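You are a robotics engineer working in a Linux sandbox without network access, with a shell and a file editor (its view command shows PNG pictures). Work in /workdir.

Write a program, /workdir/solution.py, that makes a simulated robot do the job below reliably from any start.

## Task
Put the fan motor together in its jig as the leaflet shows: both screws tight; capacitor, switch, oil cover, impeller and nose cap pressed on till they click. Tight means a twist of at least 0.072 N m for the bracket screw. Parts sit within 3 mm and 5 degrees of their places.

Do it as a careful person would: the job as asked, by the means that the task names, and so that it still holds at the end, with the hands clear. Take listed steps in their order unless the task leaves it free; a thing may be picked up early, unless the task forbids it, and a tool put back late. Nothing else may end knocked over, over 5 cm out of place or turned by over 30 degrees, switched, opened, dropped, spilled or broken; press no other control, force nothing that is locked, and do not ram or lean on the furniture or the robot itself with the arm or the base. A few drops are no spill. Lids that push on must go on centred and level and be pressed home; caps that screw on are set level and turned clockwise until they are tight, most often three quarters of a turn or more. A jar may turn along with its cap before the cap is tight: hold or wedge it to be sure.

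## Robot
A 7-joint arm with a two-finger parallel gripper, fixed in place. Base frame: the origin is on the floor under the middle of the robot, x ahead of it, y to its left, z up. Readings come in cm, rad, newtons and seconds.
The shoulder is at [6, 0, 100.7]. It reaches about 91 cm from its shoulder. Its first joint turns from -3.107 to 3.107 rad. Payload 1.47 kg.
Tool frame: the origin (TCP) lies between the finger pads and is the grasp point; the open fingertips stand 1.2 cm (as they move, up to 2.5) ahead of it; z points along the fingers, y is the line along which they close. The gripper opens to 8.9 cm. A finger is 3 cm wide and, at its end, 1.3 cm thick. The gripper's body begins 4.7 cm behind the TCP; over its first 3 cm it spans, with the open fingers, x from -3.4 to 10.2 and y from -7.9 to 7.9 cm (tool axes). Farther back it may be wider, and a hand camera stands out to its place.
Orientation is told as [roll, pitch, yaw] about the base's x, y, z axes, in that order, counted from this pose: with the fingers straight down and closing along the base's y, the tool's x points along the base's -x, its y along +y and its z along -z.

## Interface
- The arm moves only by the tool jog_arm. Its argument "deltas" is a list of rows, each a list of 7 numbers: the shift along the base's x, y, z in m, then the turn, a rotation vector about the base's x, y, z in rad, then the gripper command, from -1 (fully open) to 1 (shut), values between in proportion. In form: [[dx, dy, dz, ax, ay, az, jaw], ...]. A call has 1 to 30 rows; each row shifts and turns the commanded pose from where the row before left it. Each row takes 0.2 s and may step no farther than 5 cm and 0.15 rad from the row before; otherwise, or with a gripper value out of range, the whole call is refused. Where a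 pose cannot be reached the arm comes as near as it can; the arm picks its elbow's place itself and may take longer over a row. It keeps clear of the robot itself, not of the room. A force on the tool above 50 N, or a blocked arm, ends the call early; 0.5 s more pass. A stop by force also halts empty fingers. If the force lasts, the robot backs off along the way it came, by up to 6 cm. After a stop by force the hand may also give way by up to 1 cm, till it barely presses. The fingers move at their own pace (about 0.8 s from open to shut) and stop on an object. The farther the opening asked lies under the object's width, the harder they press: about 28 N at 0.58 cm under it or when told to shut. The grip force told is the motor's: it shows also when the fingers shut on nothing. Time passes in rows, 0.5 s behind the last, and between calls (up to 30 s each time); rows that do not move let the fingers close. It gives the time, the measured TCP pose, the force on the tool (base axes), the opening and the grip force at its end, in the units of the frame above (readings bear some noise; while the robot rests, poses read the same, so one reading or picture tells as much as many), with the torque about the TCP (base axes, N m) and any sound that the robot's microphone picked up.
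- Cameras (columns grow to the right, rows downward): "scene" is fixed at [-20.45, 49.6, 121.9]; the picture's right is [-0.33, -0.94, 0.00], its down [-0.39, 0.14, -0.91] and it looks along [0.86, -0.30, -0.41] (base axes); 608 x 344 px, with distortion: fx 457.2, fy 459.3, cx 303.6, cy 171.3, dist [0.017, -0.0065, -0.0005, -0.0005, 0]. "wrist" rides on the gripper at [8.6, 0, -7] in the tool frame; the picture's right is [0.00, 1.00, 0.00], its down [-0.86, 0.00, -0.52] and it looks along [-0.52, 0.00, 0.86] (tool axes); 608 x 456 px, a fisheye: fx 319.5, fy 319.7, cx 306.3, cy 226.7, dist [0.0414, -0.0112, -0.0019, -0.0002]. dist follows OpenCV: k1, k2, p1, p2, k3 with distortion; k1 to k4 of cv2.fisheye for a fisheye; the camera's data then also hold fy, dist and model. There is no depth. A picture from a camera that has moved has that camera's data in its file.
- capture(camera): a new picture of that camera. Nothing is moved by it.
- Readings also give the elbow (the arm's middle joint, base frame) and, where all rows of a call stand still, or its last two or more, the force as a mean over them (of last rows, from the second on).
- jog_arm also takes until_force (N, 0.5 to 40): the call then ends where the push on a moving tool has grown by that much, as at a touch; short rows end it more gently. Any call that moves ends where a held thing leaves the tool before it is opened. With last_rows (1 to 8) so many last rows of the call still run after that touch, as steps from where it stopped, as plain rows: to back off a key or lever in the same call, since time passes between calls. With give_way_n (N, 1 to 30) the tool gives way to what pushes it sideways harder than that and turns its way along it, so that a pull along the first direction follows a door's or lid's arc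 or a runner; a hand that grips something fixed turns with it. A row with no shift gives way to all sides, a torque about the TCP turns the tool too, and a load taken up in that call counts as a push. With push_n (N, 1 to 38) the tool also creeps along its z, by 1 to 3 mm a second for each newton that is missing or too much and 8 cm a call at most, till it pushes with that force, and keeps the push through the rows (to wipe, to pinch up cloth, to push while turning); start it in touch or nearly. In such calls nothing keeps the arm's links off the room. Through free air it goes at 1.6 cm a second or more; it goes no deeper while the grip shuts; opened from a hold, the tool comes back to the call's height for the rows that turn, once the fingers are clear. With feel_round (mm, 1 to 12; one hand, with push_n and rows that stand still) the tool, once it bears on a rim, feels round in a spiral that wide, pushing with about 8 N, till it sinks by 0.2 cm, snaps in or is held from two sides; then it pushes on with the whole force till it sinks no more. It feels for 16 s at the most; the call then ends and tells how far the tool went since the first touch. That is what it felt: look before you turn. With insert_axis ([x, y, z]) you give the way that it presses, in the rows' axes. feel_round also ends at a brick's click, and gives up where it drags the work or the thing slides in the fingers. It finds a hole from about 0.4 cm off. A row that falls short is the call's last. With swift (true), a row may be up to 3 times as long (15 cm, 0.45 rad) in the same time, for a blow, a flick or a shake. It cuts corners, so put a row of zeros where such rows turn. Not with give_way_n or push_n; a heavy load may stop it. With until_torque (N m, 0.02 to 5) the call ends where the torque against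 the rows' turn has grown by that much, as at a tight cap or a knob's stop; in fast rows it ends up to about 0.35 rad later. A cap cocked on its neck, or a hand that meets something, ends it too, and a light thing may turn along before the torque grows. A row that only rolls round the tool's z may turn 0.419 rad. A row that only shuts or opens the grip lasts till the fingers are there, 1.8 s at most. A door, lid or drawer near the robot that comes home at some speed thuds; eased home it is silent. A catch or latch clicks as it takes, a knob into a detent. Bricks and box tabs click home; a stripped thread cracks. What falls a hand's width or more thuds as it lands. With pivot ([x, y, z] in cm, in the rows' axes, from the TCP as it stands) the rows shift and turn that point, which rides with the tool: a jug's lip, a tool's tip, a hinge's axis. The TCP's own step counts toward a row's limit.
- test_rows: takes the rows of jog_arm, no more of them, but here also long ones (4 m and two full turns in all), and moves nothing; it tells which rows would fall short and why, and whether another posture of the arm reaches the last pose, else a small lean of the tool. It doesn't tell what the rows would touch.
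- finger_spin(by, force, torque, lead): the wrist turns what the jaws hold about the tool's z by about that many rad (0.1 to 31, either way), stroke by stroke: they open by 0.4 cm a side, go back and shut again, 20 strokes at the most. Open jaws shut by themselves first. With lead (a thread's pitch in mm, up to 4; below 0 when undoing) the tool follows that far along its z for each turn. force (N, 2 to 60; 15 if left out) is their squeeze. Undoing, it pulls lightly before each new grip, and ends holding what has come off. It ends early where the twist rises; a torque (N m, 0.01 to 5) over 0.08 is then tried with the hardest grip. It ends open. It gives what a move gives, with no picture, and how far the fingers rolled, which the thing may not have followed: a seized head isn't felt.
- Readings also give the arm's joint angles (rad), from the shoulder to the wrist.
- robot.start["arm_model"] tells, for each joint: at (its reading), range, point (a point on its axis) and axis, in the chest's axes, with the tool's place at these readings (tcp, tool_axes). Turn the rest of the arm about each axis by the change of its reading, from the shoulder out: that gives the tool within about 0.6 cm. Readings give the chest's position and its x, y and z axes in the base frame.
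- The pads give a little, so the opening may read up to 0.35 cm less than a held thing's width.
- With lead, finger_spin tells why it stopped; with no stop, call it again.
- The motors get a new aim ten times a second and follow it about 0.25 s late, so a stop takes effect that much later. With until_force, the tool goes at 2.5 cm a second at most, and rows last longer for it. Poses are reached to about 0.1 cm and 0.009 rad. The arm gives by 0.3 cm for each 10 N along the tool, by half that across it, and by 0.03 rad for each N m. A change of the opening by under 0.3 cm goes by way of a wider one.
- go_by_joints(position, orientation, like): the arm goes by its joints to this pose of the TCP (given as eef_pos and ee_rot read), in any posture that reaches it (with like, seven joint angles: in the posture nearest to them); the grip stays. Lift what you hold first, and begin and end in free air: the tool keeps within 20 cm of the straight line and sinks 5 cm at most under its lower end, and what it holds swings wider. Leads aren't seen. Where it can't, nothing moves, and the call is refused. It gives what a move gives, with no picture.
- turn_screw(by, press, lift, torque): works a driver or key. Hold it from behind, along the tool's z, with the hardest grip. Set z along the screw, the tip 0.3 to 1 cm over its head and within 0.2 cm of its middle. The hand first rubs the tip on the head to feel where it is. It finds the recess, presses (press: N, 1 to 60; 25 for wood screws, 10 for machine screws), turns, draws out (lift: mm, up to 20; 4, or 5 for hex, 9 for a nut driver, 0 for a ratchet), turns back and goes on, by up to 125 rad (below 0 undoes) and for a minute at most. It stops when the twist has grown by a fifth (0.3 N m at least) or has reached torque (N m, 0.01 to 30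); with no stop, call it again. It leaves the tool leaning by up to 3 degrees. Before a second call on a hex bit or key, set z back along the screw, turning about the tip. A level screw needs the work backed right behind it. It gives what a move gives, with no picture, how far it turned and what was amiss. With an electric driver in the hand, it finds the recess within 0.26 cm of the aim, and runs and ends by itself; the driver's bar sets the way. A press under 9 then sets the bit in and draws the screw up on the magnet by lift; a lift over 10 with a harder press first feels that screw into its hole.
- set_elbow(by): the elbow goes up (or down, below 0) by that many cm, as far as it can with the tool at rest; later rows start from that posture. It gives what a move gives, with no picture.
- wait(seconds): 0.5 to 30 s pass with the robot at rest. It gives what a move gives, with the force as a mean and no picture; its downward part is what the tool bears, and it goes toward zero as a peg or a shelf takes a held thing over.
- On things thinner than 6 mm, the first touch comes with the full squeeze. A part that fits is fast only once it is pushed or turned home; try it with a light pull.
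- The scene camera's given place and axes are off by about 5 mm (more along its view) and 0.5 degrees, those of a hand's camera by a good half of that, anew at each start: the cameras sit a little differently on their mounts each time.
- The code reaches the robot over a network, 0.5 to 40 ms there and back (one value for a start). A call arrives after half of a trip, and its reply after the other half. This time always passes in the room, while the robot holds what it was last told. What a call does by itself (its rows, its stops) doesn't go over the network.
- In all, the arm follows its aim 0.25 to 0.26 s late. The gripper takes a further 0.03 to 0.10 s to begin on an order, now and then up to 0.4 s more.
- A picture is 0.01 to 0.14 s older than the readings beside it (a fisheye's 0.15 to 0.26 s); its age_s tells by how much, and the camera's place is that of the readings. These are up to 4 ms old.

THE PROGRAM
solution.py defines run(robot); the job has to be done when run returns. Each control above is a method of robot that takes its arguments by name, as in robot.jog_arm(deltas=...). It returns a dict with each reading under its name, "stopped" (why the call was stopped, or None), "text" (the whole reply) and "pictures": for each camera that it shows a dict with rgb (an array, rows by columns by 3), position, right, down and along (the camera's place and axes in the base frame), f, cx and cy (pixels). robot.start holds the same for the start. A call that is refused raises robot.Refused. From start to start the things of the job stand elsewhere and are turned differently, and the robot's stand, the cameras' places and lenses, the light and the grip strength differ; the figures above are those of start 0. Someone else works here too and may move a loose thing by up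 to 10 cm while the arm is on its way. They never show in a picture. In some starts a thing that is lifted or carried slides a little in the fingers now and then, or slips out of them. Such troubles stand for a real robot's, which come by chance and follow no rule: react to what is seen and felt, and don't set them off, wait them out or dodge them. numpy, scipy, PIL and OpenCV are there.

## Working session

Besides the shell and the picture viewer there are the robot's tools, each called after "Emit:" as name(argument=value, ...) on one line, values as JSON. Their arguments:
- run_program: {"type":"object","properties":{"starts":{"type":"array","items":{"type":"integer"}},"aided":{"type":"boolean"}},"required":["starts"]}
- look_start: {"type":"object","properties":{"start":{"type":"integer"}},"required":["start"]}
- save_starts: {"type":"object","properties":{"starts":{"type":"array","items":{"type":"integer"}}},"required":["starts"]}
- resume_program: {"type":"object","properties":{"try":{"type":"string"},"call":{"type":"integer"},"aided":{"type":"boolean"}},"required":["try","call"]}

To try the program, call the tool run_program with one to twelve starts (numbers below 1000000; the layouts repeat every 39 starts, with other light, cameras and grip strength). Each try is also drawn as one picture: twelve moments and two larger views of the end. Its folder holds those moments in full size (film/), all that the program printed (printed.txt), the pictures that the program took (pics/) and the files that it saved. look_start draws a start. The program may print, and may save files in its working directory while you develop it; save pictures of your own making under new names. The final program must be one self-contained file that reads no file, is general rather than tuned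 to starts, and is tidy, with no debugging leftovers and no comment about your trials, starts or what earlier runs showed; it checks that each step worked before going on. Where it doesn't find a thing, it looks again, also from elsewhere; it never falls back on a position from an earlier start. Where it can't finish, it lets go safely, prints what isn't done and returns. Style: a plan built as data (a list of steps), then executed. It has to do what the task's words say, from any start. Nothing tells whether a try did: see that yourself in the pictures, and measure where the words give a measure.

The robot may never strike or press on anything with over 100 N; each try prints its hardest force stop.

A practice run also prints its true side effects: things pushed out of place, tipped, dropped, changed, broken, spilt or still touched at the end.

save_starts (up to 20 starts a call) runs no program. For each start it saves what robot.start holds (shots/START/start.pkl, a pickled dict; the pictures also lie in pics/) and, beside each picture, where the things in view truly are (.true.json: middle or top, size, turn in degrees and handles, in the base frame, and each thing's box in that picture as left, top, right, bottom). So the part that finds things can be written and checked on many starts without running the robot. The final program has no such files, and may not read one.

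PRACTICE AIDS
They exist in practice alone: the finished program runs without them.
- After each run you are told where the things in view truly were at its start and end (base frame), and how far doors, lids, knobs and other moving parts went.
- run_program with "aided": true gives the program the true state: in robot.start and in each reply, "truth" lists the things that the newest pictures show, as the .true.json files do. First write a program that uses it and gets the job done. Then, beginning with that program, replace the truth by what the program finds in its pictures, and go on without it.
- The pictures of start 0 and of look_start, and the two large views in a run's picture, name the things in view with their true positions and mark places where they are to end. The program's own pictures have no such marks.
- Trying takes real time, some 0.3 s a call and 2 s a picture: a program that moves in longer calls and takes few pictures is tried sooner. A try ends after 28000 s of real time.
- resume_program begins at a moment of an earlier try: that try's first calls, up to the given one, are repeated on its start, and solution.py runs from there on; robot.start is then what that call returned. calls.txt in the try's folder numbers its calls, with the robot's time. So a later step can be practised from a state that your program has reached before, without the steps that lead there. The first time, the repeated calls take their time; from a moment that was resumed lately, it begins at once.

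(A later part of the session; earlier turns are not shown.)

View /workdir/tmp/a.png

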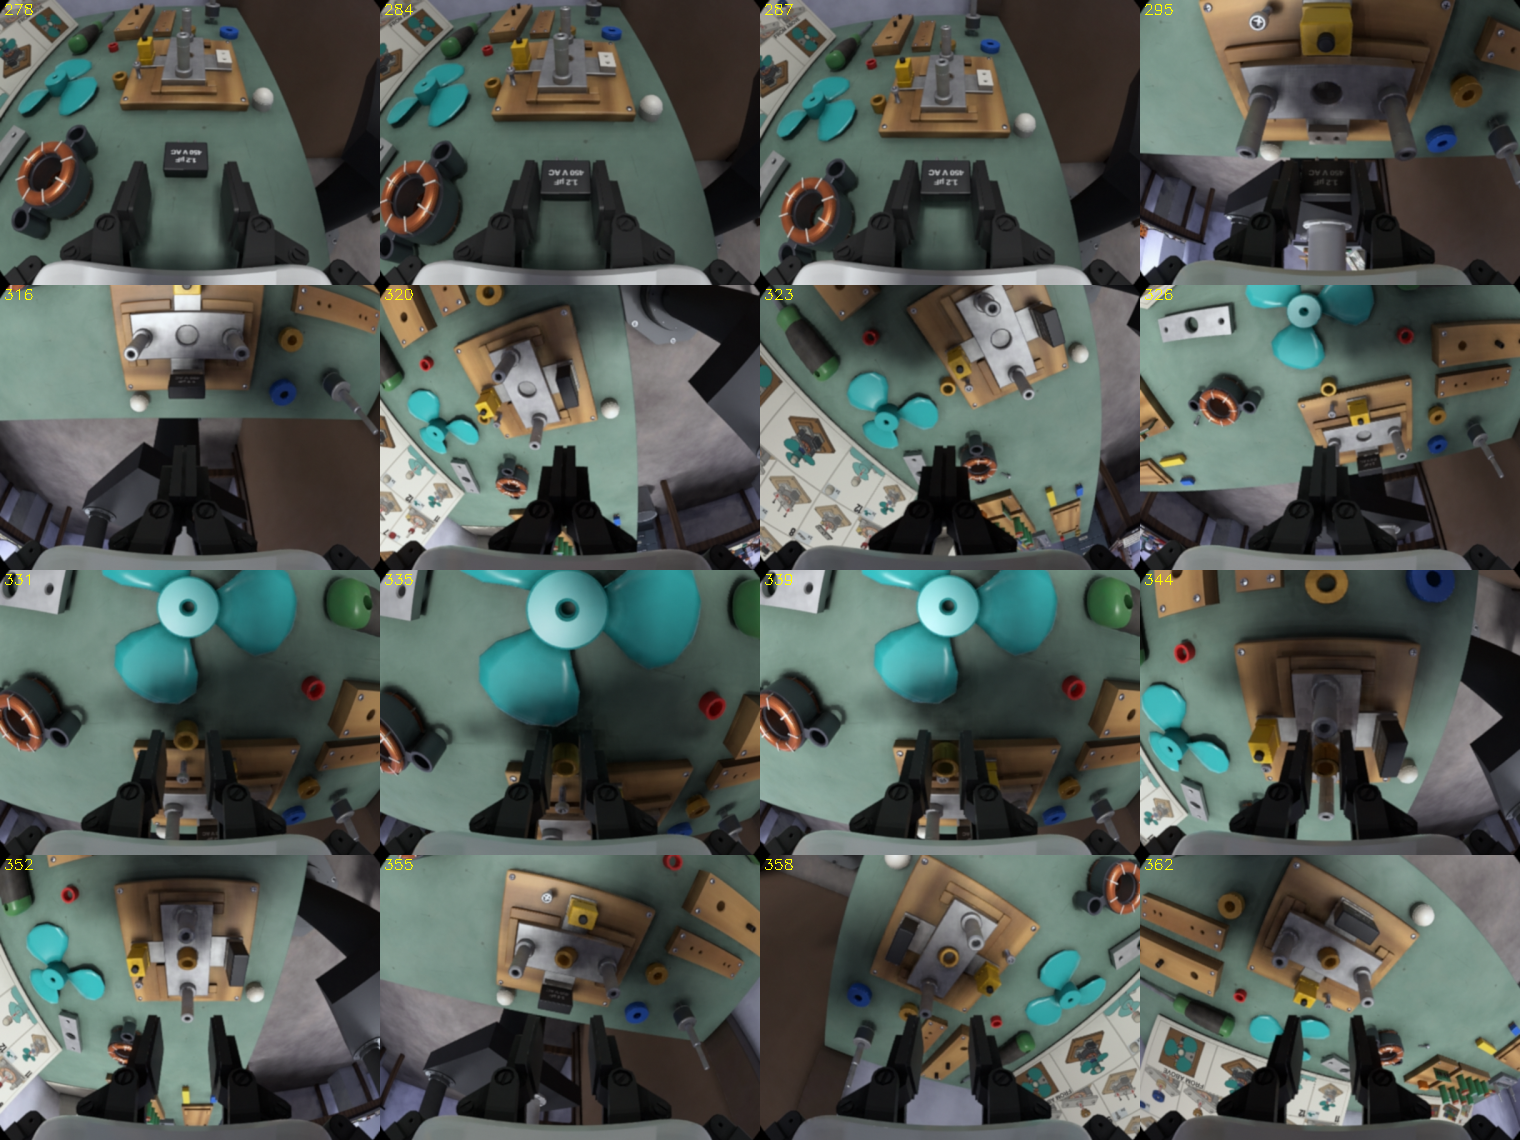

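View /workdir/tmp/b.png

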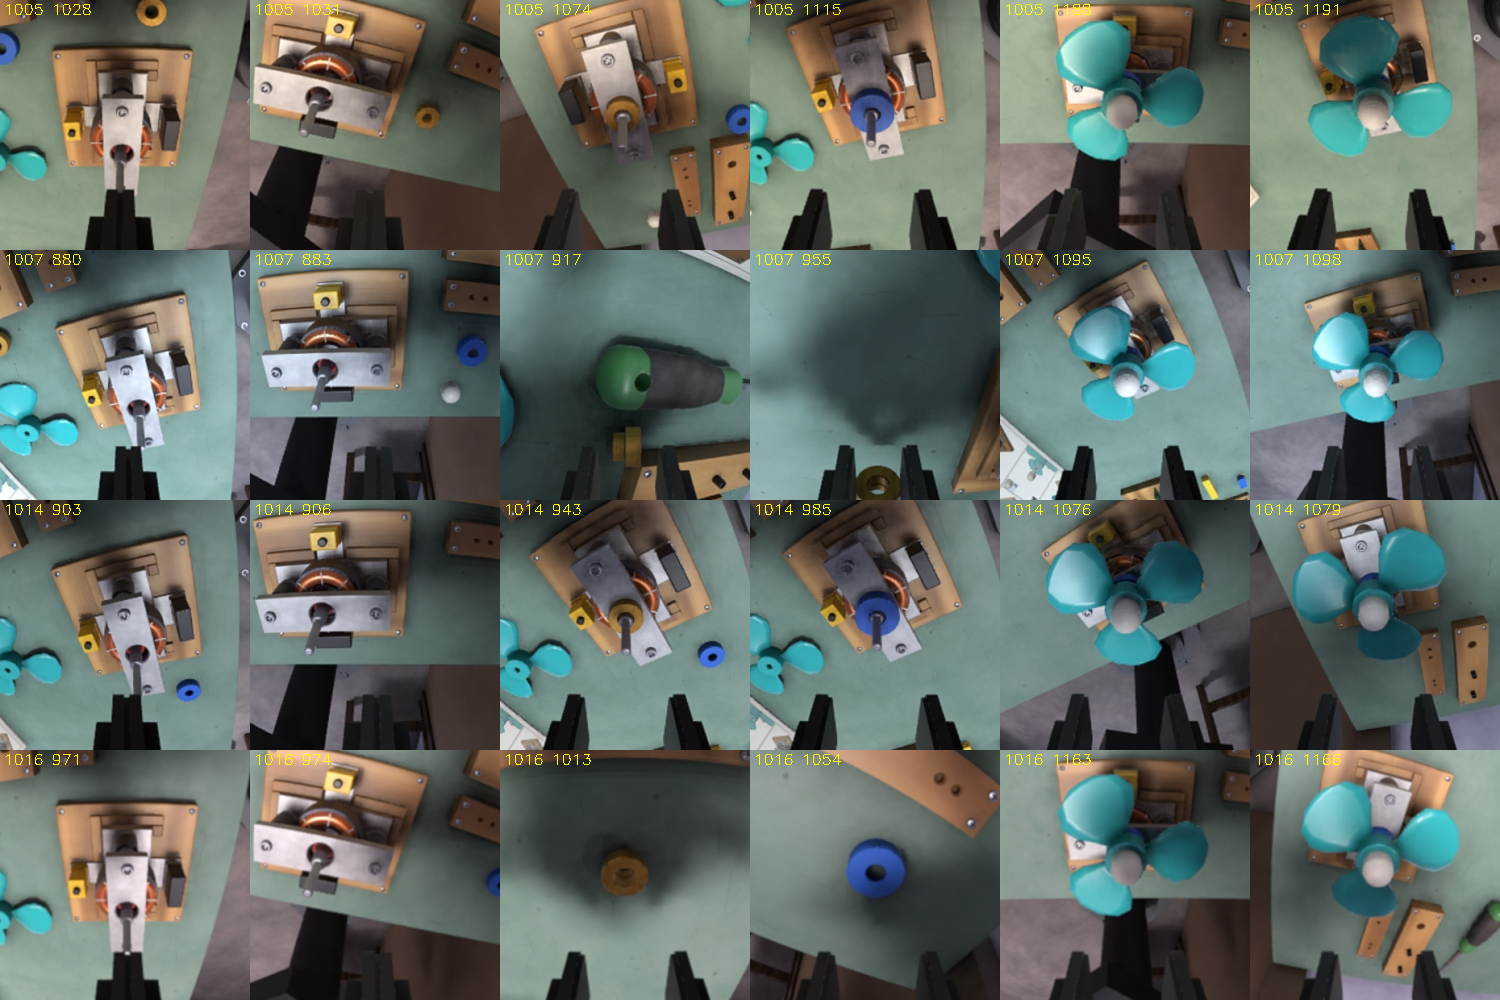

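```bash
cd /workdir && python - <<'E'
import cv2,numpy as np
d='runs/059_start1010/pics/'
out=[]
for f,(x,y) in zip(['339','344','352','355','358','362'],[(297,310),(297,310),(300,166),(295,165),(302,165),(303,165)]):
    im=cv2.imread(d+f+'_wrist.png')[y-45:y+45,x-45:x+45]
    if f in('339','344'): im=(255*(im/255.)**.55).astype('uint8')
    im=cv2.resize(im,(450,450),interpolation=cv2.INTER_CUBIC); cv2.putText(im,f,(3,14),0,.5,(0,255,255),1); out.append(im)
cv2.imwrite('tmp/a.png',np.vstack([np.hstack(out[:3]),np.hstack(out[3:])]))
E
sed -n 1114,1234p solution.py; sed -n 1872,1955p solution.py; cat runs/059_start1010/pics/352_wrist.json | head -c 900; cat dev/redet.py | head -40
```

```text
def colour_match(thing, views, others):
    """How well the views show a thing's colours on it, and other colours round it."""
    kind, others = thing.kind, [other for other in others if other is not thing]
    inside, outside = kind.probes
    spots = np.r_[inside[:70] * 0.9 + kind.middle * 0.1, outside, np.reshape([spot for spot, _ in kind.marks], (-1, 3))]
    group = np.r_[[0] * 70, [1] * len(outside), 2 + np.arange(len(kind.marks))].astype(int)
    total, count = np.zeros(group.max() + 1), np.full(group.max() + 1, 1e-3)
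    for view in views:
        eye = apply(inverse(thing.pose), view.eye)
        free = ~kind.shape.hides(spots + 2 * kind.size * unit(spots - eye), eye)
        shown = view.unhidden(apply(thing.pose, spots), others)
        shown = shown[free[shown] | (group[shown] != 1)]
        if len(shown):
            pixels = view.project(apply(thing.pose, spots[shown]))[None]
            own = sum(view.sample(view.colours[name], pixels)[0] for name in kind.colours)
            marked = [view.sample(view.colours[name], pixels)[0] for _, name in kind.marks]
            counts = view.sample(view.clear, pixels)[0] * (1 - 0.8 * (kind is SCREW) * view.sample(view.beyond, pixels)[0])
            np.add.at(total, group[shown], np.choose(group[shown], [own, own, *marked]) * counts)
            np.add.at(count, group[shown], counts)
    doubt = np.r_[0, 0, [0.5] * len(kind.marks)]
    body, around, *marks = (total + 0.5 * doubt) / (count + doubt)
    return (0.6 * body + 0.4 * np.mean(marks or body)) * (1 - 0.8 * around)


def best_views(thing, views, count=6):
    """The nearest views that have the thing in the picture."""
    showing = [v for v in views if v.sample(v.clear, v.project(thing.middle)[None, None])[0, 0] > 0.9]
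    return sorted(showing, key=lambda view: norm(view.eye - thing.middle))[:count]


def resting_poses(thing, ground):
    """The poses near a thing's own in which it lies at rest on a level face."""
    kind, down = thing.kind, -thing.pose[2, :3]
    spins = np.arange(0, 360, 360 // kind.folds) * DEG if kind.folds else [np.arctan2(down[0], -down[1])]
    downs = np.array([turn(EZ * spin) @ unit(d) for d in kind.downs for spin in spins])
    downs = np.unique(np.r_[downs, -downs if kind.reversible else downs].round(5) + 0, axis=0)
    for near in downs[downs @ down > np.cos(0.2 + 0.2 / kind.size)]:
        righting = turn_between(np.eye(3), shortest_turn(thing.pose[:3, :3] @ near, -EZ))
        flat = nudged(thing.pose, np.r_[0, 0, 0, righting], thing.middle)
        lowest = apply(flat, kind.shape.skin(0.1))[:, 2].min()
        level = min((TABLE, TABLE + ground.height_at(thing.middle)), key=lambda z: abs(z - lowest))
        if abs(level - lowest) < 0.4 + 0.1 * kind.size:
            yield shifted(flat, EZ * (level - lowest))


def propped(thing, others, ground):
    """Is there anything that a thing could lean on?"""
    points = apply(thing.pose, thing.kind.shape.skin(0.3))
    near = [apply(other.pose, other.kind.shape.skin(0.3)) for other in others
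            if norm(other.middle - thing.middle) < other.kind.size + thing.kind.size]
    touching = near and np.isfinite(cKDTree(points).query(np.concatenate(near), distance_upper_bound=0.4)[0]).any()
    return touching or not ground.before_leaflet(points).all()


def settle(thing, views, others, ground, reaches=(3, 2, 2, 1.5, 1, 1), level=False):
    """Fits a loose thing to the views, at rest on its support where they allow it. Returns how well it fits."""
    kind, views, others = thing.kind, best_views(thing, views), [other for other in others if other is not thing]
    share = fit([thing], views, others, (0.5, 0.5, 0.3, 0, 0, 0.3) if level else (0.5, 0.5, 0.3, 0.25, 0.25, 0.3), reaches)
    trials = [(share * (0.88 if kind is not SCREW and propped(thing, others, ground) else 0.55), thing.pose)]
    for place in resting_poses(thing, ground):
        flat = Thing(thing.name, kind, place)
        trials.append((fit([flat], views, others, (0.5, 0.5, 0, 0, 0, 0.3), (3, 1.5, 1)) + 0.05, flat.pose))
    share, thing.pose = max(trials, key=first)
    core = kind.probes[0] * 0.7 + kind.middle * 0.3
    sunk = ground.headroom(thing.pose, core)
    clash = any((other.kind.shape.distance(apply(inverse(other.pose) @ thing.pose, core)) < -0.2).mean() > 0.15
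                for other in others if other.kind is SCREWDRIVER)
    odd = kind.downs[0] == UPRIGHT and not kind.reversible and thing.pose[2, 2] < -0.5
    spot = thing.pose[:3, 3] if kind is SCREW else thing.middle
    possible = -0.3 < sunk < 0.4 + 0.3 * kind.size and ground.before_leaflet(spot) and not clash
    return share * colour_match(thing, views, others) * (1 if possible else 0.4) * (1 - 0.15 * odd)


def shaken(thing, views, others, chance):
    """The pose near a thing's own, leaning or not, whose edges the views bear out best."""
    views, best = best_views(thing, views, 4), (0, thing)
    for _ in range(24):
        shake = chance.normal(0, [0.1 + 0.04 * thing.kind.size] * 3 + [0.12] * 3)
        trial = Thing(thing.name, thing.kind, nudged(best[1].pose, shake, best[1].middle))
        reaches = np.array([3, 2, 1.5, 1, 0.8, 0.5, 0.5, 0, 0]) * min(4, thing.kind.size)
        best = max(best, (fit([trial], views, others, (0.5, 0.5, 0.5, 0.25, 0.25, 0.3), reaches.clip(1)), trial), key=first)
    return best[1]


def find(name, kind, views, known, ground, area, chance):
    """The candidates for a thing in an area of the bench, the best first, with how well they fit."""
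    blobs, found = Blobs(kind, views, known, ground.bench, area), []
    for usual, count in ((True, 3), (False, 5)):
        for place in likely_poses(kind, blobs, ground, chance, count * (2 if kind is SCREW else 1), usual):
            variants = [0 * EZ]
            if kind.folds == 1:
                variants.append(np.pi * EZ)
            elif not kind.reversible and not (usual and kind.downs[0] == UPRIGHT):
                variants.append(np.pi * EY)
            if kind is SWITCH:
                variants += [np.pi / 2 * EY, -np.pi / 2 * EY]
            for variant in variants:
                thing = Thing(name, kind, kind.turned(place, variant))
                found.append((settle(thing, views, known, ground, level=usual), thing))
    for attempt in range(12):
        found.sort(key=first, reverse=True)
        if not found or found[0][0] > 0.45:
            break
        near = found[attempt % min(3, len(found))][1]
        shake = chance.normal(0, [0.1 + 0.06 * kind.size] * 3 + [0.15] * 3)
        thing = Thing(name, kind, nudged(near.pose, shake, near.middle))
        found.append((settle(thing, views, known, ground), thing))
    score, near = max(found, key=first, default=(0, None))
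    if 0.2 * SURE < score < SURE:
        thing = shaken(near, views, known, chance)
        found.append((settle(thing, views, known, ground), thing))
    if max(map(first, found), default=0) < 0.65 * SURE and len(views) < 5:
        for place in askew_poses(kind, Blobs(kind, views, known, ground.bench, area, True), views, ground, chance):
            thing = Thing(name, kind, kind.upward(place))
            found.append((1.4 * settle(thing, views, known, ground), thing))
    return sorted(found, key=first, reverse=True)


# ---------------------------------------------------------------- choosing grips

@dataclass(eq=False)
    def pick(self, thing, transfer):
        """Takes a thing as a transfer tells, after a last look from just above it."""
        cell, arm, fit_, width = self.cell, self.arm, transfer.fits[0], transfer.grips.width
        thing.pose, grip = transfer.poses[0], transfer.grip @ pose(fit_.aside * EY)
        arm.grip(fit_.opening(width))
        cell.travel(thing.pose @ grip @ pose(-2.5 * EZ))
        view = cell.view()
        share = fit([thing], [view], cell.others(thing), (0.04, 0.04, 0, 0, 0, 0.02), (5, 4, 3, 3), worth=6)
        if cell.gone(thing, [view]) or share < 0.28:
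            raise Trouble(f"the {thing.name} has moved")
        goal = thing.pose @ grip
        if arm.jog(goal, 0.15, until_force=4) and norm(arm.tool[:3, 3] - goal[:3, 3]) > 0.15:
            raise Trouble(f"the fingers met something beside the {thing.name}")
        arm.trim(goal, 0.06, 2)
        hold = inverse(arm.tool) @ thing.pose
        hold[1, 3] = inverse(transfer.grip)[1, 3]
        arm.grip(0)
        if not width - 0.45 - 0.7 * transfer.grips.endwise < arm.opening < width + 0.2 or arm.opening < 0.12:
            raise Trouble(f"the fingers did not close on the {thing.name}")
        cell.held, cell.hold, self.transfer, self.down = thing, hold, transfer, -arm.tool[2, :3]
        view, gripped = cell.view(), Thing(thing.name, thing.kind, arm.tool @ hold)
        slack = (0.2 if fit_.aside else 0.07, 0.05, 0.04, 0, 0, 0.015)
        fit([gripped], [view], cell.others(), slack, (6, 5, 4, 3, 3, 3), self.hold_axes(-EZ), self.pinch, 6)
        cell.hold, self.width = inverse(arm.tool) @ gripped.pose, arm.opening
        self.outline = traced(gripped, view, cell.others())
        if arm.jog(shifted(arm.aim, 2.5 * EZ), 0.3, until_force=12):
            raise Trouble(f"the {thing.name} is stuck")
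        if not self.check_hold():
            self.land(fit_.opening(width))
            raise Trouble(f"the {thing.name} has slipped in the fingers")

    def shove(self, thing):
        """Pushes a thing out of a tight spot with the shut fingers."""
        cell, arm = self.cell, self.arm
        start, shift = plan_shove(thing, cell.relief(), cell.relief(thing), arm.chain, cell.chance)
        arm.grip(0.1)
        cell.travel(start @ pose(-2.5 * EZ))
        if arm.jog(start, 0.15, until_force=4):
            raise Trouble(f"the fingers met something beside the {thing.name}")
        arm.jog(shifted(start, shift), 0.3, until_force=6)
        thing.pose = shifted(thing.pose, 0.9 * (arm.tool - start)[:3, 3] * (1, 1, 0))
        arm.jog(shifted(arm.aim, -0.15 * shift))
        arm.jog(arm.aim @ pose(-2.5 * EZ), 0.5)

    @property
    def pinch(self):
        return apply(self.arm.tool, EZ * (fingertip(self.arm.opening) - 0.5))

    def hold_axes(self, down):
        across = self.arm.tool[:3, 1]
        down = unit(down - across * (down @ across))
        return np.c_[cross(across, down), across, down]

    def between_pads(self, thing):
        """Would the fingers hold a thing at its pose?"""
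        opening = self.arm.opening
        x, y, z = apply(inverse(self.arm.tool) @ thing.pose, thing.kind.shape.skin(0.1)).T
        return ((np.abs(x) < 1.5) & (np.abs(y) > opening / 2 - 0.15) & (z < fingertip(opening) - 0.03)).any()

    def check_hold(self):
        """Looks how the part sits in the fingers: as it did, or slid down between them, or swung round.
        Tells whether it is held well enough to be fitted."""
        cell, view = self.cell, self.cell.view()
        thing, tool = cell.held, self.arm.tool

        def tried(start, slack, down=-EZ, slide=0.0, twist=0.0):
            axes = self.hold_axes(down)
            trial = Thing(thing.name, thing.kind, nudged(start, np.r_[axes[:, 2] * slide, axes[:, 1] * twist], self.pinch),
                          self.outline)
            share = fit([trial], [view], cell.others(), slack, (5, 4, 3, 2, 2, 2), axes, self.pinch, 12)
            return share * (not (slide or twist) or self.between_pads(trial)), trial.pose

        place, slides = tool @ cell.hold, np.arange(0.2, min(3.2, thing.kind.size + 0.2), 0.35)
        steady = tried(place, (0.02, 0.02, 0.01, 0, 0, 0.005))[0], place
        slid = max((tried(place, (0.03, 0.03, 0.3, 0, 0, 0.01), *way)
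                    for way in product((-EZ, tool[:3, :3] @ self.down), slides)), key=first)
        swung = max((tried(start, (0.1, 0.05, 0.3, 0.01, 0.2, 0.03), twist=twist)
                     for start, twist in product((place, slid[1]), (-0.5, -0.2, 0.2, 0.5))), key=first)
        share, place = slid if slid[0] > 1.2 * steady[0] else steady
        straight = share > max(0.2, 0.65 * swung[0])
        if straight or swung[0] > 0.35:
            cell.hold, self.down = inverse(tool) @ (place if straight else swung[1]), -tool[2, :3]
        return straight and self.arm.opening > self.width - 0.25

{"position": [44.92, 24.23, 93.02], "right": [-0.7103, -0.7039, 0.0043], "down": [-0.5281, 0.537, 0.6577], "along": [-0.4653, 0.4649, -0.7533], "f": 319.5, "cx": 306.3, "cy": 226.7, "fy": 319.7, "dist": [0.0414, -0.0112, -0.0019, -0.0002], "model": "fisheye", "age_s": 0.172}# redet.py run:name:v1,v2[:radius]  -> re-run the close look on saved views
exec(open('/workdir/dev/lib.py').read())
use('vv'); use('fake')
TN={'foot bracket':'motor foot bracket','stator':'wound stator','spacer':'shaft spacer','top bracket':'motor top bracket','first screw':'bracket screw','second screw':'bracket screw','impeller':'fan impeller','capacitor':'run capacitor','switch':'speed switch','screwdriver':'green cross screwdriver'}
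def err(th,truth):
    sk=th.kind.shape.skin(.1); c=apply(th.pose,(sk.min(0)+sk.max(0))/2); T=[t for t in truth if t['name']==TN.get(th.name,th.name)]
    own='tilt %.1f'%(np.arccos(th.pose[2,2].clip(-1,1))/DEG)
    if not T: return own
    t=min(T,key=lambda t:norm(t['centre']-c)); return own+' te %s tilt %s'%((np.array(t['centre'])-c).round(2),t['tilt'])
def redet(run,name,ns,top=3,stock=False):
    A,c,r,S=cellat(run,ns[-1]); c.green=S['green']; VD=[vload(run,n,S) for n in ns]; views=[v for v,_ in VD]; truth=[t for _,D in VD for t in D['truth']]
    T=[t for t in truth if t['name']==TN.get(name,name)]; old=c.things.get(name)
    spot=min(T,key=lambda t:norm(views[-1].project(np.array(t['centre']))-(304,170)))['centre']
    F=find(name,LOOSE[name],views,c.others(old),c.ground(old),WHOLE_BENCH if stock else c.area_round(np.array(spot),LOOSE[name].size+2.5),c.chance)
    print(run,name,ns,' | '.join('%.2f %s'%(s,err(t,truth)) for s,t in F[:top])); return F,views,c
if __name__=='__main__':
    a=sys.argv[1].split(':'); ns=[int(x) for x in a[2].split(',')] if '-' not in a[2] else list(range(int(a[2].split('-')[0]),int(a[2].split('-')[1])+1)); redet(a[0],a[1].replace('_',' '),ns,stock=len(ns)>6)
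```

View /workdir/tmp/a.png

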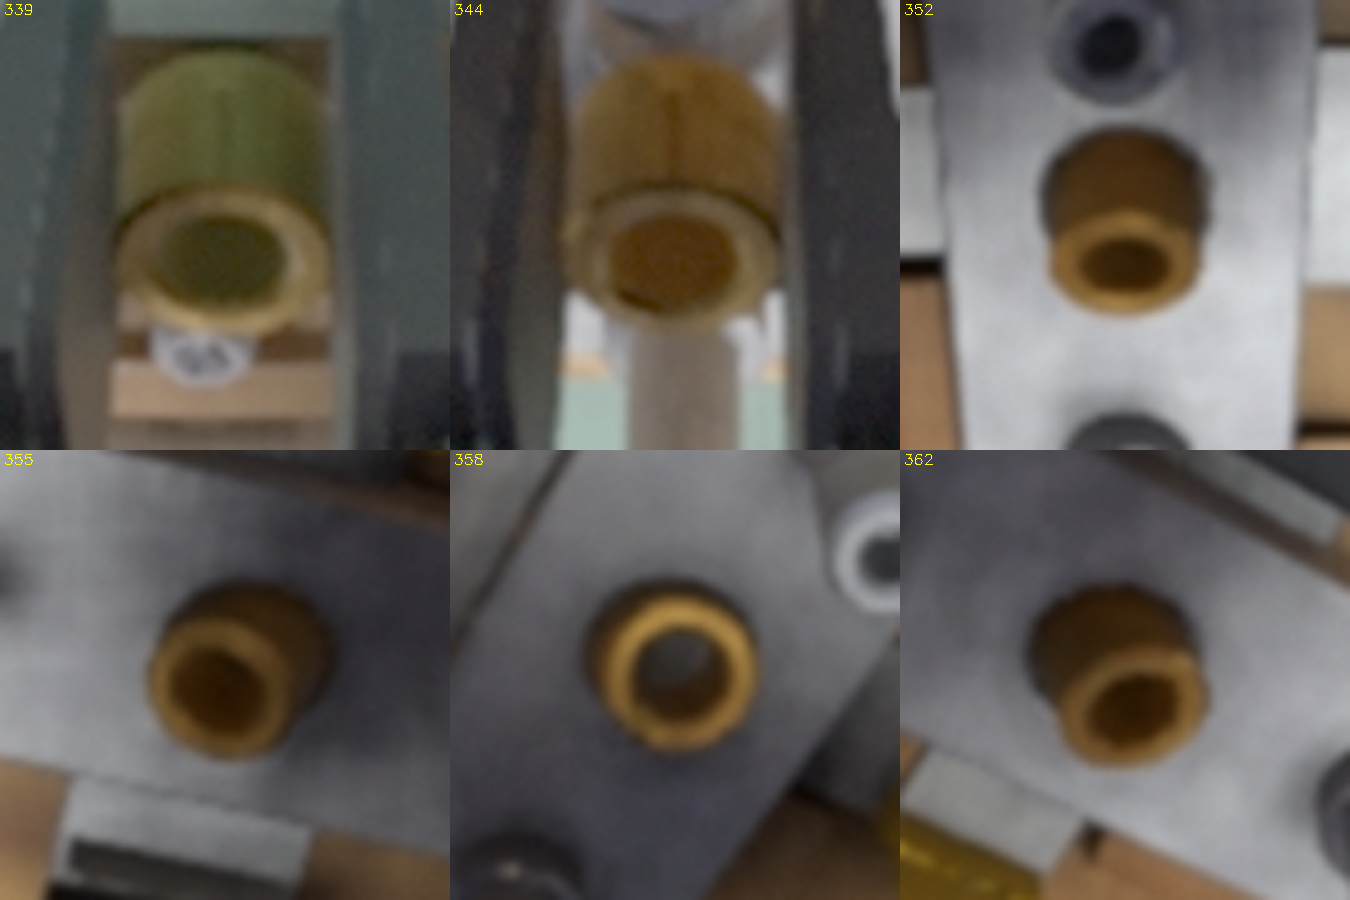

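```bash
cd /workdir && cat dev/tail.py; cat dev/build.sh; cat dev/ed.py; sed -n 505,610p solution.py; sed -n 1816,1860p solution.py; grep -n "^class .*Trouble\|^class Trouble\|^FAULTS" -A2 solution.py
```

```text
# ======== dev logging (not part of the final program)
import pickle as _pk, time as _tm, traceback as _tb, os as _os
np.set_printoptions(suppress=True,precision=2,linewidth=200)
_TN={'foot bracket':'motor foot bracket','stator':'wound stator','spacer':'shaft spacer','top bracket':'motor top bracket','first screw':'bracket screw','second screw':'bracket screw','impeller':'fan impeller','capacitor':'run capacitor','switch':'speed switch','screwdriver':'green cross screwdriver'}
_G={'n':0,'calls':0,'truth':[],'cell':None,'t0':_tm.time()}
_print=print
def _L(*a): _print('  [%d]'%_G['calls'],*a,flush=True,file=open('log.txt','a'))
def print(*a,**k):
    _L('##',*a)
    if not str(a[0]).startswith('Done'): _print(*a,**k)
def _wrapm(cls,name,after=None,before=None):
    f=getattr(cls,name)
    def g(self,*a,**k):
        if before: before(self,*a,**k)
        r=f(self,*a,**k)
        if after: after(self,r,*a,**k)
        return r
    setattr(cls,name,g)
def _loc(p): return apply(inverse(_G['cell'].bench),p).round(2)
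def _err(th,P=None):
    P=th.pose if P is None else P; sk=th.kind.shape.skin(.1); c=apply(P,(sk.min(0)+sk.max(0))/2); T=[t for t in _G['truth'] if t['name']==_TN.get(th.name,th.name)]
    own='tilt %.1f'%(np.arccos(P[2,2].clip(-1,1))/DEG)
    if not T: return own
    t=min(T,key=lambda t:norm(t['centre']-c)); return own+' truth-est %s tilt %s'%((np.array(t['centre'])-c).round(2),t['tilt'])
class _Rb:
    def __init__(s,r): s.r=r; s.start=r.start; s.Refused=r.Refused
    def __getattr__(s,n):
        def f(**k):
            if _G['calls']>2200 or _tm.time()-_G['t0']>3000: raise RuntimeError('dev cap')
            try: x=getattr(s.r,n)(**k); _G['calls']+=1
            except s.r.Refused as e: _L('REFUSED',n,e,_G['cell'].arm.joints.round(2),_G['cell'].arm.tool[:3,3],{a:np.round(b,2) for a,b in k.items() if a!='deltas'}); raise
            if n=='capture': _G['truth']=x.get('truth',[])
            else:
                h=[l for l in x['text'].splitlines() if l.startswith('heard')]
                if h: _L(h)
                if x['stopped'] and 'asked' not in x['stopped']: _L('STOP',n,x['stopped'])
            return x
        return f
def _snap(tag):
    c=_G['cell']; _pk.dump(dict(mount=c.mount,green=c.green,bench=c.bench,leaflet=c.room.leaflet,things={n:t.pose for n,t in c.things.items()},fitted=[t.name for t in c.fitted],calls=_G['calls'],start={k:v for k,v in _G['start'].items() if k!='pictures'}),open(f'state_{tag}.pkl','wb'))
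_pic=Arm.picture
def _picture(self,camera='wrist'):
    p=_pic(self,camera); _G['n']+=1; c=_G['cell']
    q=self.chain.solve(self.tool[None])[0][0]
    if np.abs(q-self.joints).max()>.3 and _G['n']>1: _L('POSTURE v%d'%_G['n'],self.joints.round(1),q.round(1))
    ok,buf=cv2.imencode('.png',p['rgb'])
    _pk.dump(dict(picture={**p,'rgb':buf},tool=self.tool,opening=self.opening,truth=_G['truth'],calls=_G['calls'],things={n:t.pose for n,t in c.things.items()},held=c.held and c.held.name,hold=c.hold,fitted=[t.name for t in c.fitted]),open('v%03d.pkl'%_G['n'],'wb')); return p
Arm.picture=_picture
_wrapm(Cell,'__init__',lambda s,r,*a: _G.update(cell=s))
_wrapm(Cell,'take_stock',lambda s,r,*a:(_L('stock',[n for n in LOOSE if n not in s.things],np.round(s.room.leaflet,2),'%.0fs'%(_tm.time()-_G['t0'])),_snap('stock')))
_settle=settle
def settle(*a,**k):
    r=_settle(*a,**k); _G['best']=max(_G.get('best',0),r); return r
_wrapm(Cell,'examine',lambda s,r,t:_L('examine',t.name,'v%d'%_G['n'],r,'%.2f'%_G['best'],_loc(s.things.get(t.name,t).middle),_err(s.things.get(t.name,t))),lambda s,t:_G.update(best=0))
_wrapm(Cell,'gone',lambda s,r,t,v: r and _L('GONE',t.name,'v%d'%_G['n']))
def _tl(T): return round(float(np.copysign(np.arccos(-T[2,2].clip(-1,1)),T[2,0])/DEG))
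_wrapm(Hands,'pick',None,lambda s,t,tr:_L('pick',t.name,'cost %.1f w %.2f'%(tr.cost,tr.grips.width),'tilts',[_tl(p@tr.grip) for p in tr.poses],'gaps',tr.fits[0].gap,tr.fits[0].aside,tr.fits[1].gap,'to',_loc(tr.poses[1][:3,3]),'q7',s.arm.chain.solve(np.array(tr.poses)@tr.grip)[0][:,6].round(1)))
_fit=fit
def fit(*a,**k):
    r=_fit(*a,**k); _G.setdefault('shares',[]).append(r); return r
def _hold(s,r,*a):
    c=s.cell; d=c.hold@inverse(_G['hold']); T=s.arm.tool; m=c.held.kind.middle
    _L('hold v%d w %.2f'%(_G['n'],s.arm.opening),r,'steady %.2f slid %.2f swung %.2f'%(_G['shares'][0],max(_G['shares'][1:-8]),max(_G['shares'][-8:])),'moved',(apply(c.hold,m)-apply(_G['hold'],m)).round(2),(turn_between(np.eye(4),d)/DEG).round(1),_err(c.held,T@c.hold))
_wrapm(Hands,'check_hold',_hold,lambda s,*a:(_G.update(hold=s.cell.hold,shares=[])))
_traced=traced
def traced(t,v,o):
    r=_traced(t,v,o); _L('gripped v%d'%_G['n'],'look %.2f fit %.2f n %d'%(*_G['shares'][-2:],len(r[0]) if r else 0),_err(t)); return r
_jog=Arm.jog
def _jog2(s,goal,*a,**k):
    r=_jog(s,goal,*a,**k)
    if 'end' in _G and k.get('until_force') and r:
        P=s.tool@s.cell_.hold if s.cell_.held else s.tool; _G['touch'].append('%s F%s'%(((P[:3,3]-_G['end'][:3,3])).round(2),np.round(s.reply['wrist_force']).astype(int)))
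    return r
Arm.jog=_jog2
_lower=Hands.lower
def _lower2(s,path,step):
    _G.update(end=path[-1],touch=[]); s.arm.cell_=s.cell
    try: r=_lower(s,path,step); return r
    finally: t=_G['touch']; _G.pop('end'); _L('lower',len(t),'touches',' | '.join(t if len(t)<7 else t[:3]+t[-3:]),'-> %.2f'%s.height_over(path[-1]))
Hands.lower=_lower2
_wrapm(Hands,'screw_in',lambda s,r,t:_L('run_down',r,' '.join(_G.pop('tq',[]))))
_wrapm(Hands,'feel',lambda s,r,g,o:_G.setdefault('tq',[]).append('%s%.2f'%(('L',r) if o>1 else ('H',r+.55))))
_wrapm(Hands,'push',lambda s,r,f,d:_L('push',f,'%.2f -> sank %.2f'%(d,r)))
_wrapm(Hands,'set_aside',None,lambda s:_L('SETASIDE',s.cell.held.name))
_wrapm(Hands,'press',lambda s,r,*a:_L('push pressed'))
def _yaws(): return [int(t['yaw']) for t in _G['cell'].arm.robot.capture(camera='wrist').get('truth',[]) if t['name']=='bracket screw'] if _G['truth'] else ''
_follow=Arm.follow
def _follow2(s,tools,**k):
    a=s.tool; r=_follow(s,tools,**k)
    if k.get('until_torque'): _G.setdefault('tq',[]).append('%s(z%.2f w%.2f F%d)%s'%('*%d'%(norm(turn_between(a,s.tool))/DEG) if r else '-',s.tool[2,3]-tools[-1][2,3],s.opening,s.reply['finger_force'],str(_yaws()).replace(' ','')))
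    return r
Arm.follow=_follow2
_wrapm(Hands,'twirl',lambda s,r,t,st,a:_L('twirl %.1f'%(a/DEG),_G.pop('tq',[])))
_wrapm(Assembly,'align',lambda s,r,st:_L('align v%d'%_G['n'],r,'%.2f'%max(_G['shares'][-20:]),'yaw %.1f'%(wrap(heading(s.cell.things[st.part].pose)-heading(s.cell.bench),120*DEG)/DEG),[wrap(t['yaw']*DEG-heading(s.cell.bench),120*DEG)/DEG for t in _G['truth'] if t['name']=='fan impeller']))
_cm=colour_match
def colour_match(*a):
    r=_cm(*a); _G.setdefault('cm',[]).append(r*_G.get('shares',[0])[-1]); return r
_insp=Assembly.inspect
def _insp2(s,st,*a):
    _G['cm']=[]; r=False
    try: _insp(s,st,*a); r=True
    finally: _G['cm'] and _L('inspect v%d'%_G['n'],st.part,r,'score %.2f'%max(_G['cm']),(inverse(s.seat(st))@s.cell.things[st.part].pose)[:3,3].round(2),_err(s.cell.things[st.part]),'foot',_loc(s.cell.things['foot bracket'].pose[:3,3])[:2])
Assembly.inspect=_insp2
_wrapm(Hands,'shove',None,lambda s,t:_L('SHOVE',t.name,_err(t)))
_CFG=eval(open('/workdir/tmp/stress.txt').read()) if _os.path.exists('/workdir/tmp/stress.txt') else None
if _CFG:
    _rng=np.random.default_rng(_os.getpid()); _dropped=[]; _swing=Arm.swing
    def _swing2(s,goal,joints,halvings=3):
        c=_G['cell']
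        if c.held and _dropped.count(c.held.name)<_CFG['n'].get(c.held.name,0) and halvings==3:
            _dropped.append(c.held.name)
            if True:
                f=min(1,_rng.uniform(.15,1.15)); q=s.joints+f*(joints-s.joints); T=s.chain.forward(q[None])[0][0]
                _swing(s,T,q); _L('DROP',c.held.name,'f %.2f'%f,_loc(apply(s.tool@c.hold,c.held.kind.middle))); s.grip(s.opening+1.0); s.call('wait',seconds=.5); raise Slip('dev drop')
        _swing(s,goal,joints,halvings)
    Arm.swing=_swing2
    if _CFG.get('upto'): del PLAN[_CFG['upto']+1:]
    if _CFG.get('noscrew'): Hands.screw_in=lambda s,t: True; SCREW_TRAVEL=0.0
_run=run
def run(robot):
    _G['start']=robot.start
    cfg=eval(open('/workdir/tmp/resume.txt').read()) if _os.path.exists('/workdir/tmp/resume.txt') else None
    if cfg and robot.start['time']>1:
        S=_pk.load(open(cfg,'rb')); robot.start.update({k:S['start'][k] for k in ('arm_model',)}); _G['calls']=S['calls']
        def learn(c):
            c.mount,c.green=S['mount'],S['green']; c.room=Relief.of_room(S['bench'],c.arm.chain.shoulder,S['leaflet']); K={**LOOSE,**{n:k for n,(k,_) in FIXTURES.items()}}
            c.things={n:Thing(n,K[n],p) for n,p in S['things'].items()}; c.fitted=[c.things[n] for n in S['fitted']]; c.arm.grip(c.arm.opening)
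        Cell.learn_bench=learn; Cell.take_stock=lambda c,v:None; PLAN[1:]=PLAN[1+max([0]+[i for i,s in enumerate(PLAN) if isinstance(s,Fitting) and s.part in S['fitted']]):]
    try: _run(_Rb(robot))
    except Exception as e: type(e).__name__=="_End" or print(_tb.format_exc(limit=-5))
#!/bin/bash
cd /workdir; if [ "$1" = final ]; then cat src/*.py > solution.py; else cat src/*.py dev/tail.py > solution.py; fi; python -c "import solution" && wc -l solution.py
def sub(f,a,b,n=1):
    f='/workdir/src/'+[x for x in __import__('os').listdir('/workdir/src') if x.startswith(f)][0] if len(f)==2 else f
    s=open(f).read(); assert s.count(a)>=1,(f,a); assert n==0 or s.count(a)==n,(f,a,s.count(a)); open(f,'w').write(s.replace(a,b))
def cut(f,a,b,new):
    f='/workdir/src/'+[x for x in __import__('os').listdir('/workdir/src') if x.startswith(f)][0] if len(f)==2 else f
    s=open(f).read(); assert s.count(a)==1,(a,s.count(a)); i=s.index(a); j=s.index(b,i+1) if b else len(s); open(f,'w').write(s[:i]+new+s[j:])
        strain += 2 * (np.abs(elbow - 1.9) - 0.8).clip(0) + 4 * (0.9 - elbow).clip(0)
        return joints, np.where(easy, strain, np.inf)

    def link_points(self, joints):
        """Points on the wrist, the elbow and the forearm, which bulges to one side at the wrist."""
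        _, points, axes = self.forward(joints)
        wrist, elbow, along, bulge = points[:, 5], points[:, 3], axes[:, 4], points[:, 5] - 5.2 * axes[:, 5]
        middles = np.stack([wrist, bulge - along, bulge - 6 * along, bulge - 11 * along, wrist - 16 * along, elbow], 1)
        return np.concatenate([middles + offset for offset in JOINT.skin(2.5)], 1)


class Arm:
    """Moves the arm and keeps its last readings."""

    READINGS = np.diag([-1.0, 1, -1])

    def __init__(self, robot):
        self.robot, self.chain, self.reply = robot, Chain(robot.start), robot.start
        self.aim, self.jaw, self.clicks = self.tool, -1.0, 0

    @property
    def tool(self):
        return pose(self.reply["eef_pos"], Rotation.from_euler("xyz", self.reply["ee_rot"]).as_matrix() @ self.READINGS)

    @property
    def joints(self):
        return np.array(self.reply["joint angles"])

    @property
    def opening(self):
        return self.reply["gripper_width"]

    def call(self, control, **arguments):
        """Works a control. Tells whether it ended at the force or the torque that was asked."""
        try:
            self.reply = getattr(self.robot, control)(**arguments)
        except self.robot.Refused as refusal:
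            raise NoWay(f"the robot refused: {refusal}") from None
        self.clicks += any(line.startswith("heard") and ("snap" in line or "click" in line)
                           for line in self.reply["text"].splitlines())
        stopped = self.reply["stopped"]
        if stopped:
            self.aim = self.tool
            if "asked" not in stopped:
                raise (Slip if "left the tool" in stopped else Trouble)(stopped)
        return bool(stopped)

    def follow(self, tools, **guards):
        """Moves through poses, one to a row. Tells whether a guard ended the move."""
        before = np.r_[[self.aim], tools[:-1]]
        rows = np.c_[(tools - before)[:, :3, 3] / 100, turn_between(before, tools), [self.jaw] * len(tools)].tolist()
        for row in range(0, len(rows), 30):
            if self.call("jog_arm", deltas=rows[row:row + 30], **guards):
                return True
        self.aim = tools[-1]
        return False

    def jog(self, goal, step=3.0, **guards):
        """Moves in a straight line. Tells whether a guard ended the move."""
        count = np.ceil(max(1, norm((goal - self.aim)[:3, 3]) / step, norm(turn_between(self.aim, goal)) / 0.14))
        return self.follow(between(self.aim, goal, np.arange(1, count + 1) / count), **guards)

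    def trim(self, goal, tolerance=0.04, tries=3):
        """Takes out what the tool misses a place by."""
        for _ in range(tries):
            miss = (goal - self.tool)[:3, 3]
            if np.abs(miss).max() < tolerance or norm(miss) > 0.5:
                break
            self.jog(shifted(self.aim, miss))
        self.aim = goal

    def swing(self, goal, joints, halvings=3):
        """Moves by the joints. A wide way, or one that the robot refuses, is taken by halves, at last straight."""
        way = np.linspace(self.joints, joints, 9)
        tools = self.chain.forward(way)[0]
        places, angles = tools[:, :3, 3], roll_pitch_yaw(goal[:3, :3] @ self.READINGS)
        aside = places - np.linspace(places[0], places[-1], 9)
        if norm(aside).max() < 16 and places[:, 2].min() > places[[0, -1], 2].min() - 4:
            with suppress(NoWay):
                self.call("go_by_joints", position=goal[:3, 3].tolist(), orientation=angles.tolist(), like=joints.tolist())
                self.aim = goal
                return
        if halvings:
            self.swing(tools[4], way[4], halvings - 1)
            self.swing(goal, joints, halvings - 1)
        else:
            self.jog(goal, 2.0)

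    def grip(self, opening):
        """Opens the fingers so far; at zero they squeeze."""
        self.jaw = float(np.clip(1 - (opening + 0.05) / 4.45, -1, 1)) if opening else 1.0
        self.call("jog_arm", deltas=[[0.0] * 6 + [self.jaw]])

    def ratchet(self, angle, strokes):
        """Shuts the fingers, rolls the hand, opens them as before and rolls back, so many times."""
        roll = np.r_[0, 0, 0, self.aim[:3, 2] * angle / 4]
        rows = [[*(roll * way).tolist(), jaw] for sign, jaw in ((1, 1.0), (-1, self.jaw)) for way in (0, *[sign] * 4)]
        for done in range(0, strokes, 3):
            self.call("jog_arm", deltas=rows * min(3, strokes - done))

    def picture(self, camera="wrist"):
        self.call("wait", seconds=0.5)
        return self.robot.capture(camera=camera)["pictures"][camera]


# ---------------------------------------------------------------- free space

@dataclass(frozen=True)
class Stocktaking:
    """Finds the bench and the things on it."""

    def __str__(self):
        return "finding the parts"


@dataclass(frozen=True)
class Fitting:
    """Puts a part on the motor. Its place is told from another part's axis and from the jig's plate."""
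    part: str
    on: str
    place: tuple
    depth: float                # how far above its place it first meets the motor
    drop: float = 0.0           # how far above its place it is let go
    shaft: float = None         # down to this height it follows the rotor's shaft, however that leans
    finish: str = None          # "click" or "screw"
    snug: float = 0.0           # from this height above its place it takes a push
    straddle: float = 0.0       # the fingers' opening for pressing it

    def __str__(self):
        return f"fitting the {self.part}"


@dataclass(frozen=True)
class Aligning:
    """Turns a fitted part, by its hub, till it points along the foot bracket."""
    part: str
    hub: float                  # the hub's width
    height: float               # above this height over the part's foot the fingers have room

    def __str__(self):
        return f"aligning the {self.part}"


PLATE = TABLE + 1.2
SCREW_TRAVEL, PITCH, HEAD, TIGHT = 0.5, 0.08, 0.36, 0.08
STROKE, ASTRIDE = 90 * DEG, 1.7     # the hand's roll in one stroke on a screw, and its opening between strokes
ROUNDS, STRONG_GRIP = (12, 9, 6, 3, 3, 6, 6, 9, 9), 23.5    # strokes between tries, and the squeeze that a try takes
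PECKS = np.concatenate([np.zeros((2, 3))] + [radius * ring(np.arange(count) * step * DEG) for radius, count, step in
                                             ((0.06, 3, 120), (0.11, 6, 60), (0.18, 8, 135), (0.26, 9, 160))])


23:class Trouble(Exception):
24-    """Something did not go as it should."""
25-
--
27:class NoWay(Trouble):
28-    """A move cannot be made."""
29-
--
31:class Slip(Trouble):
32-    """What the fingers held has left them."""
33-
--
35:class Lost(Trouble):
36-    """A part is not where it was put."""
37-
--
39:class Missing(Trouble):
40-    """A part is nowhere to be seen."""
41-
--
43:FAULTS = Trouble, ValueError, LookupError, cv2.error    # the last three come of pictures that make no sense
44-
45-
```

```bash
cd /workdir && awk '$1>=905 && $1<=975' runs/059_start1016/calls.txt | cut -c1-150 | tr '\n' ';'; echo; grep -il "block" runs/059_start1016/*.txt; ls runs/059_start1016/pics | grep 'wrist.png' | sort -n | awk -F_ '$1>965 && $1<1050' | tr '\n' ' '
```

```text
905 1556.2 s jog_arm;906 1557.2 s jog_arm;907 1561.0 s jog_arm;908 1561.7 s jog_arm;909 1562.8 s jog_arm;910 1563.8 s go_by_joints;911 1564.8 s wait;912 1564.8 s capture;913 1567.8 s go_by_joints;914 1568.8 s wait;915 1568.9 s capture;916 1571.4 s go_by_joints;917 1572.4 s wait;918 1572.5 s capture;919 1575.3 s go_by_joints;920 1576.3 s wait;921 1576.3 s capture;922 1578.7 s jog_arm;923 1579.8 s go_by_joints;924 1580.8 s wait;925 1580.8 s capture;926 1585.0 s jog_arm;927 1585.7 s jog_arm;928 1586.4 s jog_arm;929 1587.5 s jog_arm;930 1588.5 s wait;931 1588.6 s capture;932 1591.1 s jog_arm;933 1592.1 s wait;934 1592.1 s capture;935 1593.6 s jog_arm;936 1595.1 s wait;937 1596.8 s jog_arm;938 1599.9 s jog_arm;939 1600.9 s jog_arm;940 1602.6 s go_by_joints;941 1604.5 s jog_arm;942 1605.5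 s wait;943 1605.6 s capture;944 1608.3 s jog_arm;945 1610.9 s jog_arm;946 1611.8 s jog_arm;947 1613.4 s jog_arm;948 1614.8 s go_by_joints;949 1615.8 s wait;950 1615.8 s capture;951 1618.9 s go_by_joints;952 1620.0 s wait;953 1620.0 s capture;954 1621.9 s jog_arm;955 1624.7 s go_by_joints;956 1625.7 s wait;957 1625.7 s capture;958 1629.9 s jog_arm;959 1631.0 s jog_arm;960 1632.0 s wait;961 1632.1 s capture;962 1634.6 s jog_arm;963 1635.7 s wait;964 1635.7 s capture;965 1637.0 s jog_arm;966 1638.6 s go_by_joints;967 1640.5 s jog_arm;968 1641.5 s wait;969 1641.5 s capture;970 1643.3 s jog_arm;971 1649.9 s jog_arm;972 1655.2 s jog_arm;973 1656.9 s jog_arm;974 1658.9 s jog_arm;975 1659.6 s jog_arm;
runs/059_start1016/printed.txt
971_wrist.png 974_wrist.png 977_wrist.png 980_wrist.png 984_wrist.png 991_wrist.png 994_wrist.png 1003_wrist.png 1010_wrist.png 1013_wrist.png 1017_wrist.png 1021_wrist.png 1024_wrist.png 1029_wrist.png 1045_wrist.png 1048_wrist.png 
```

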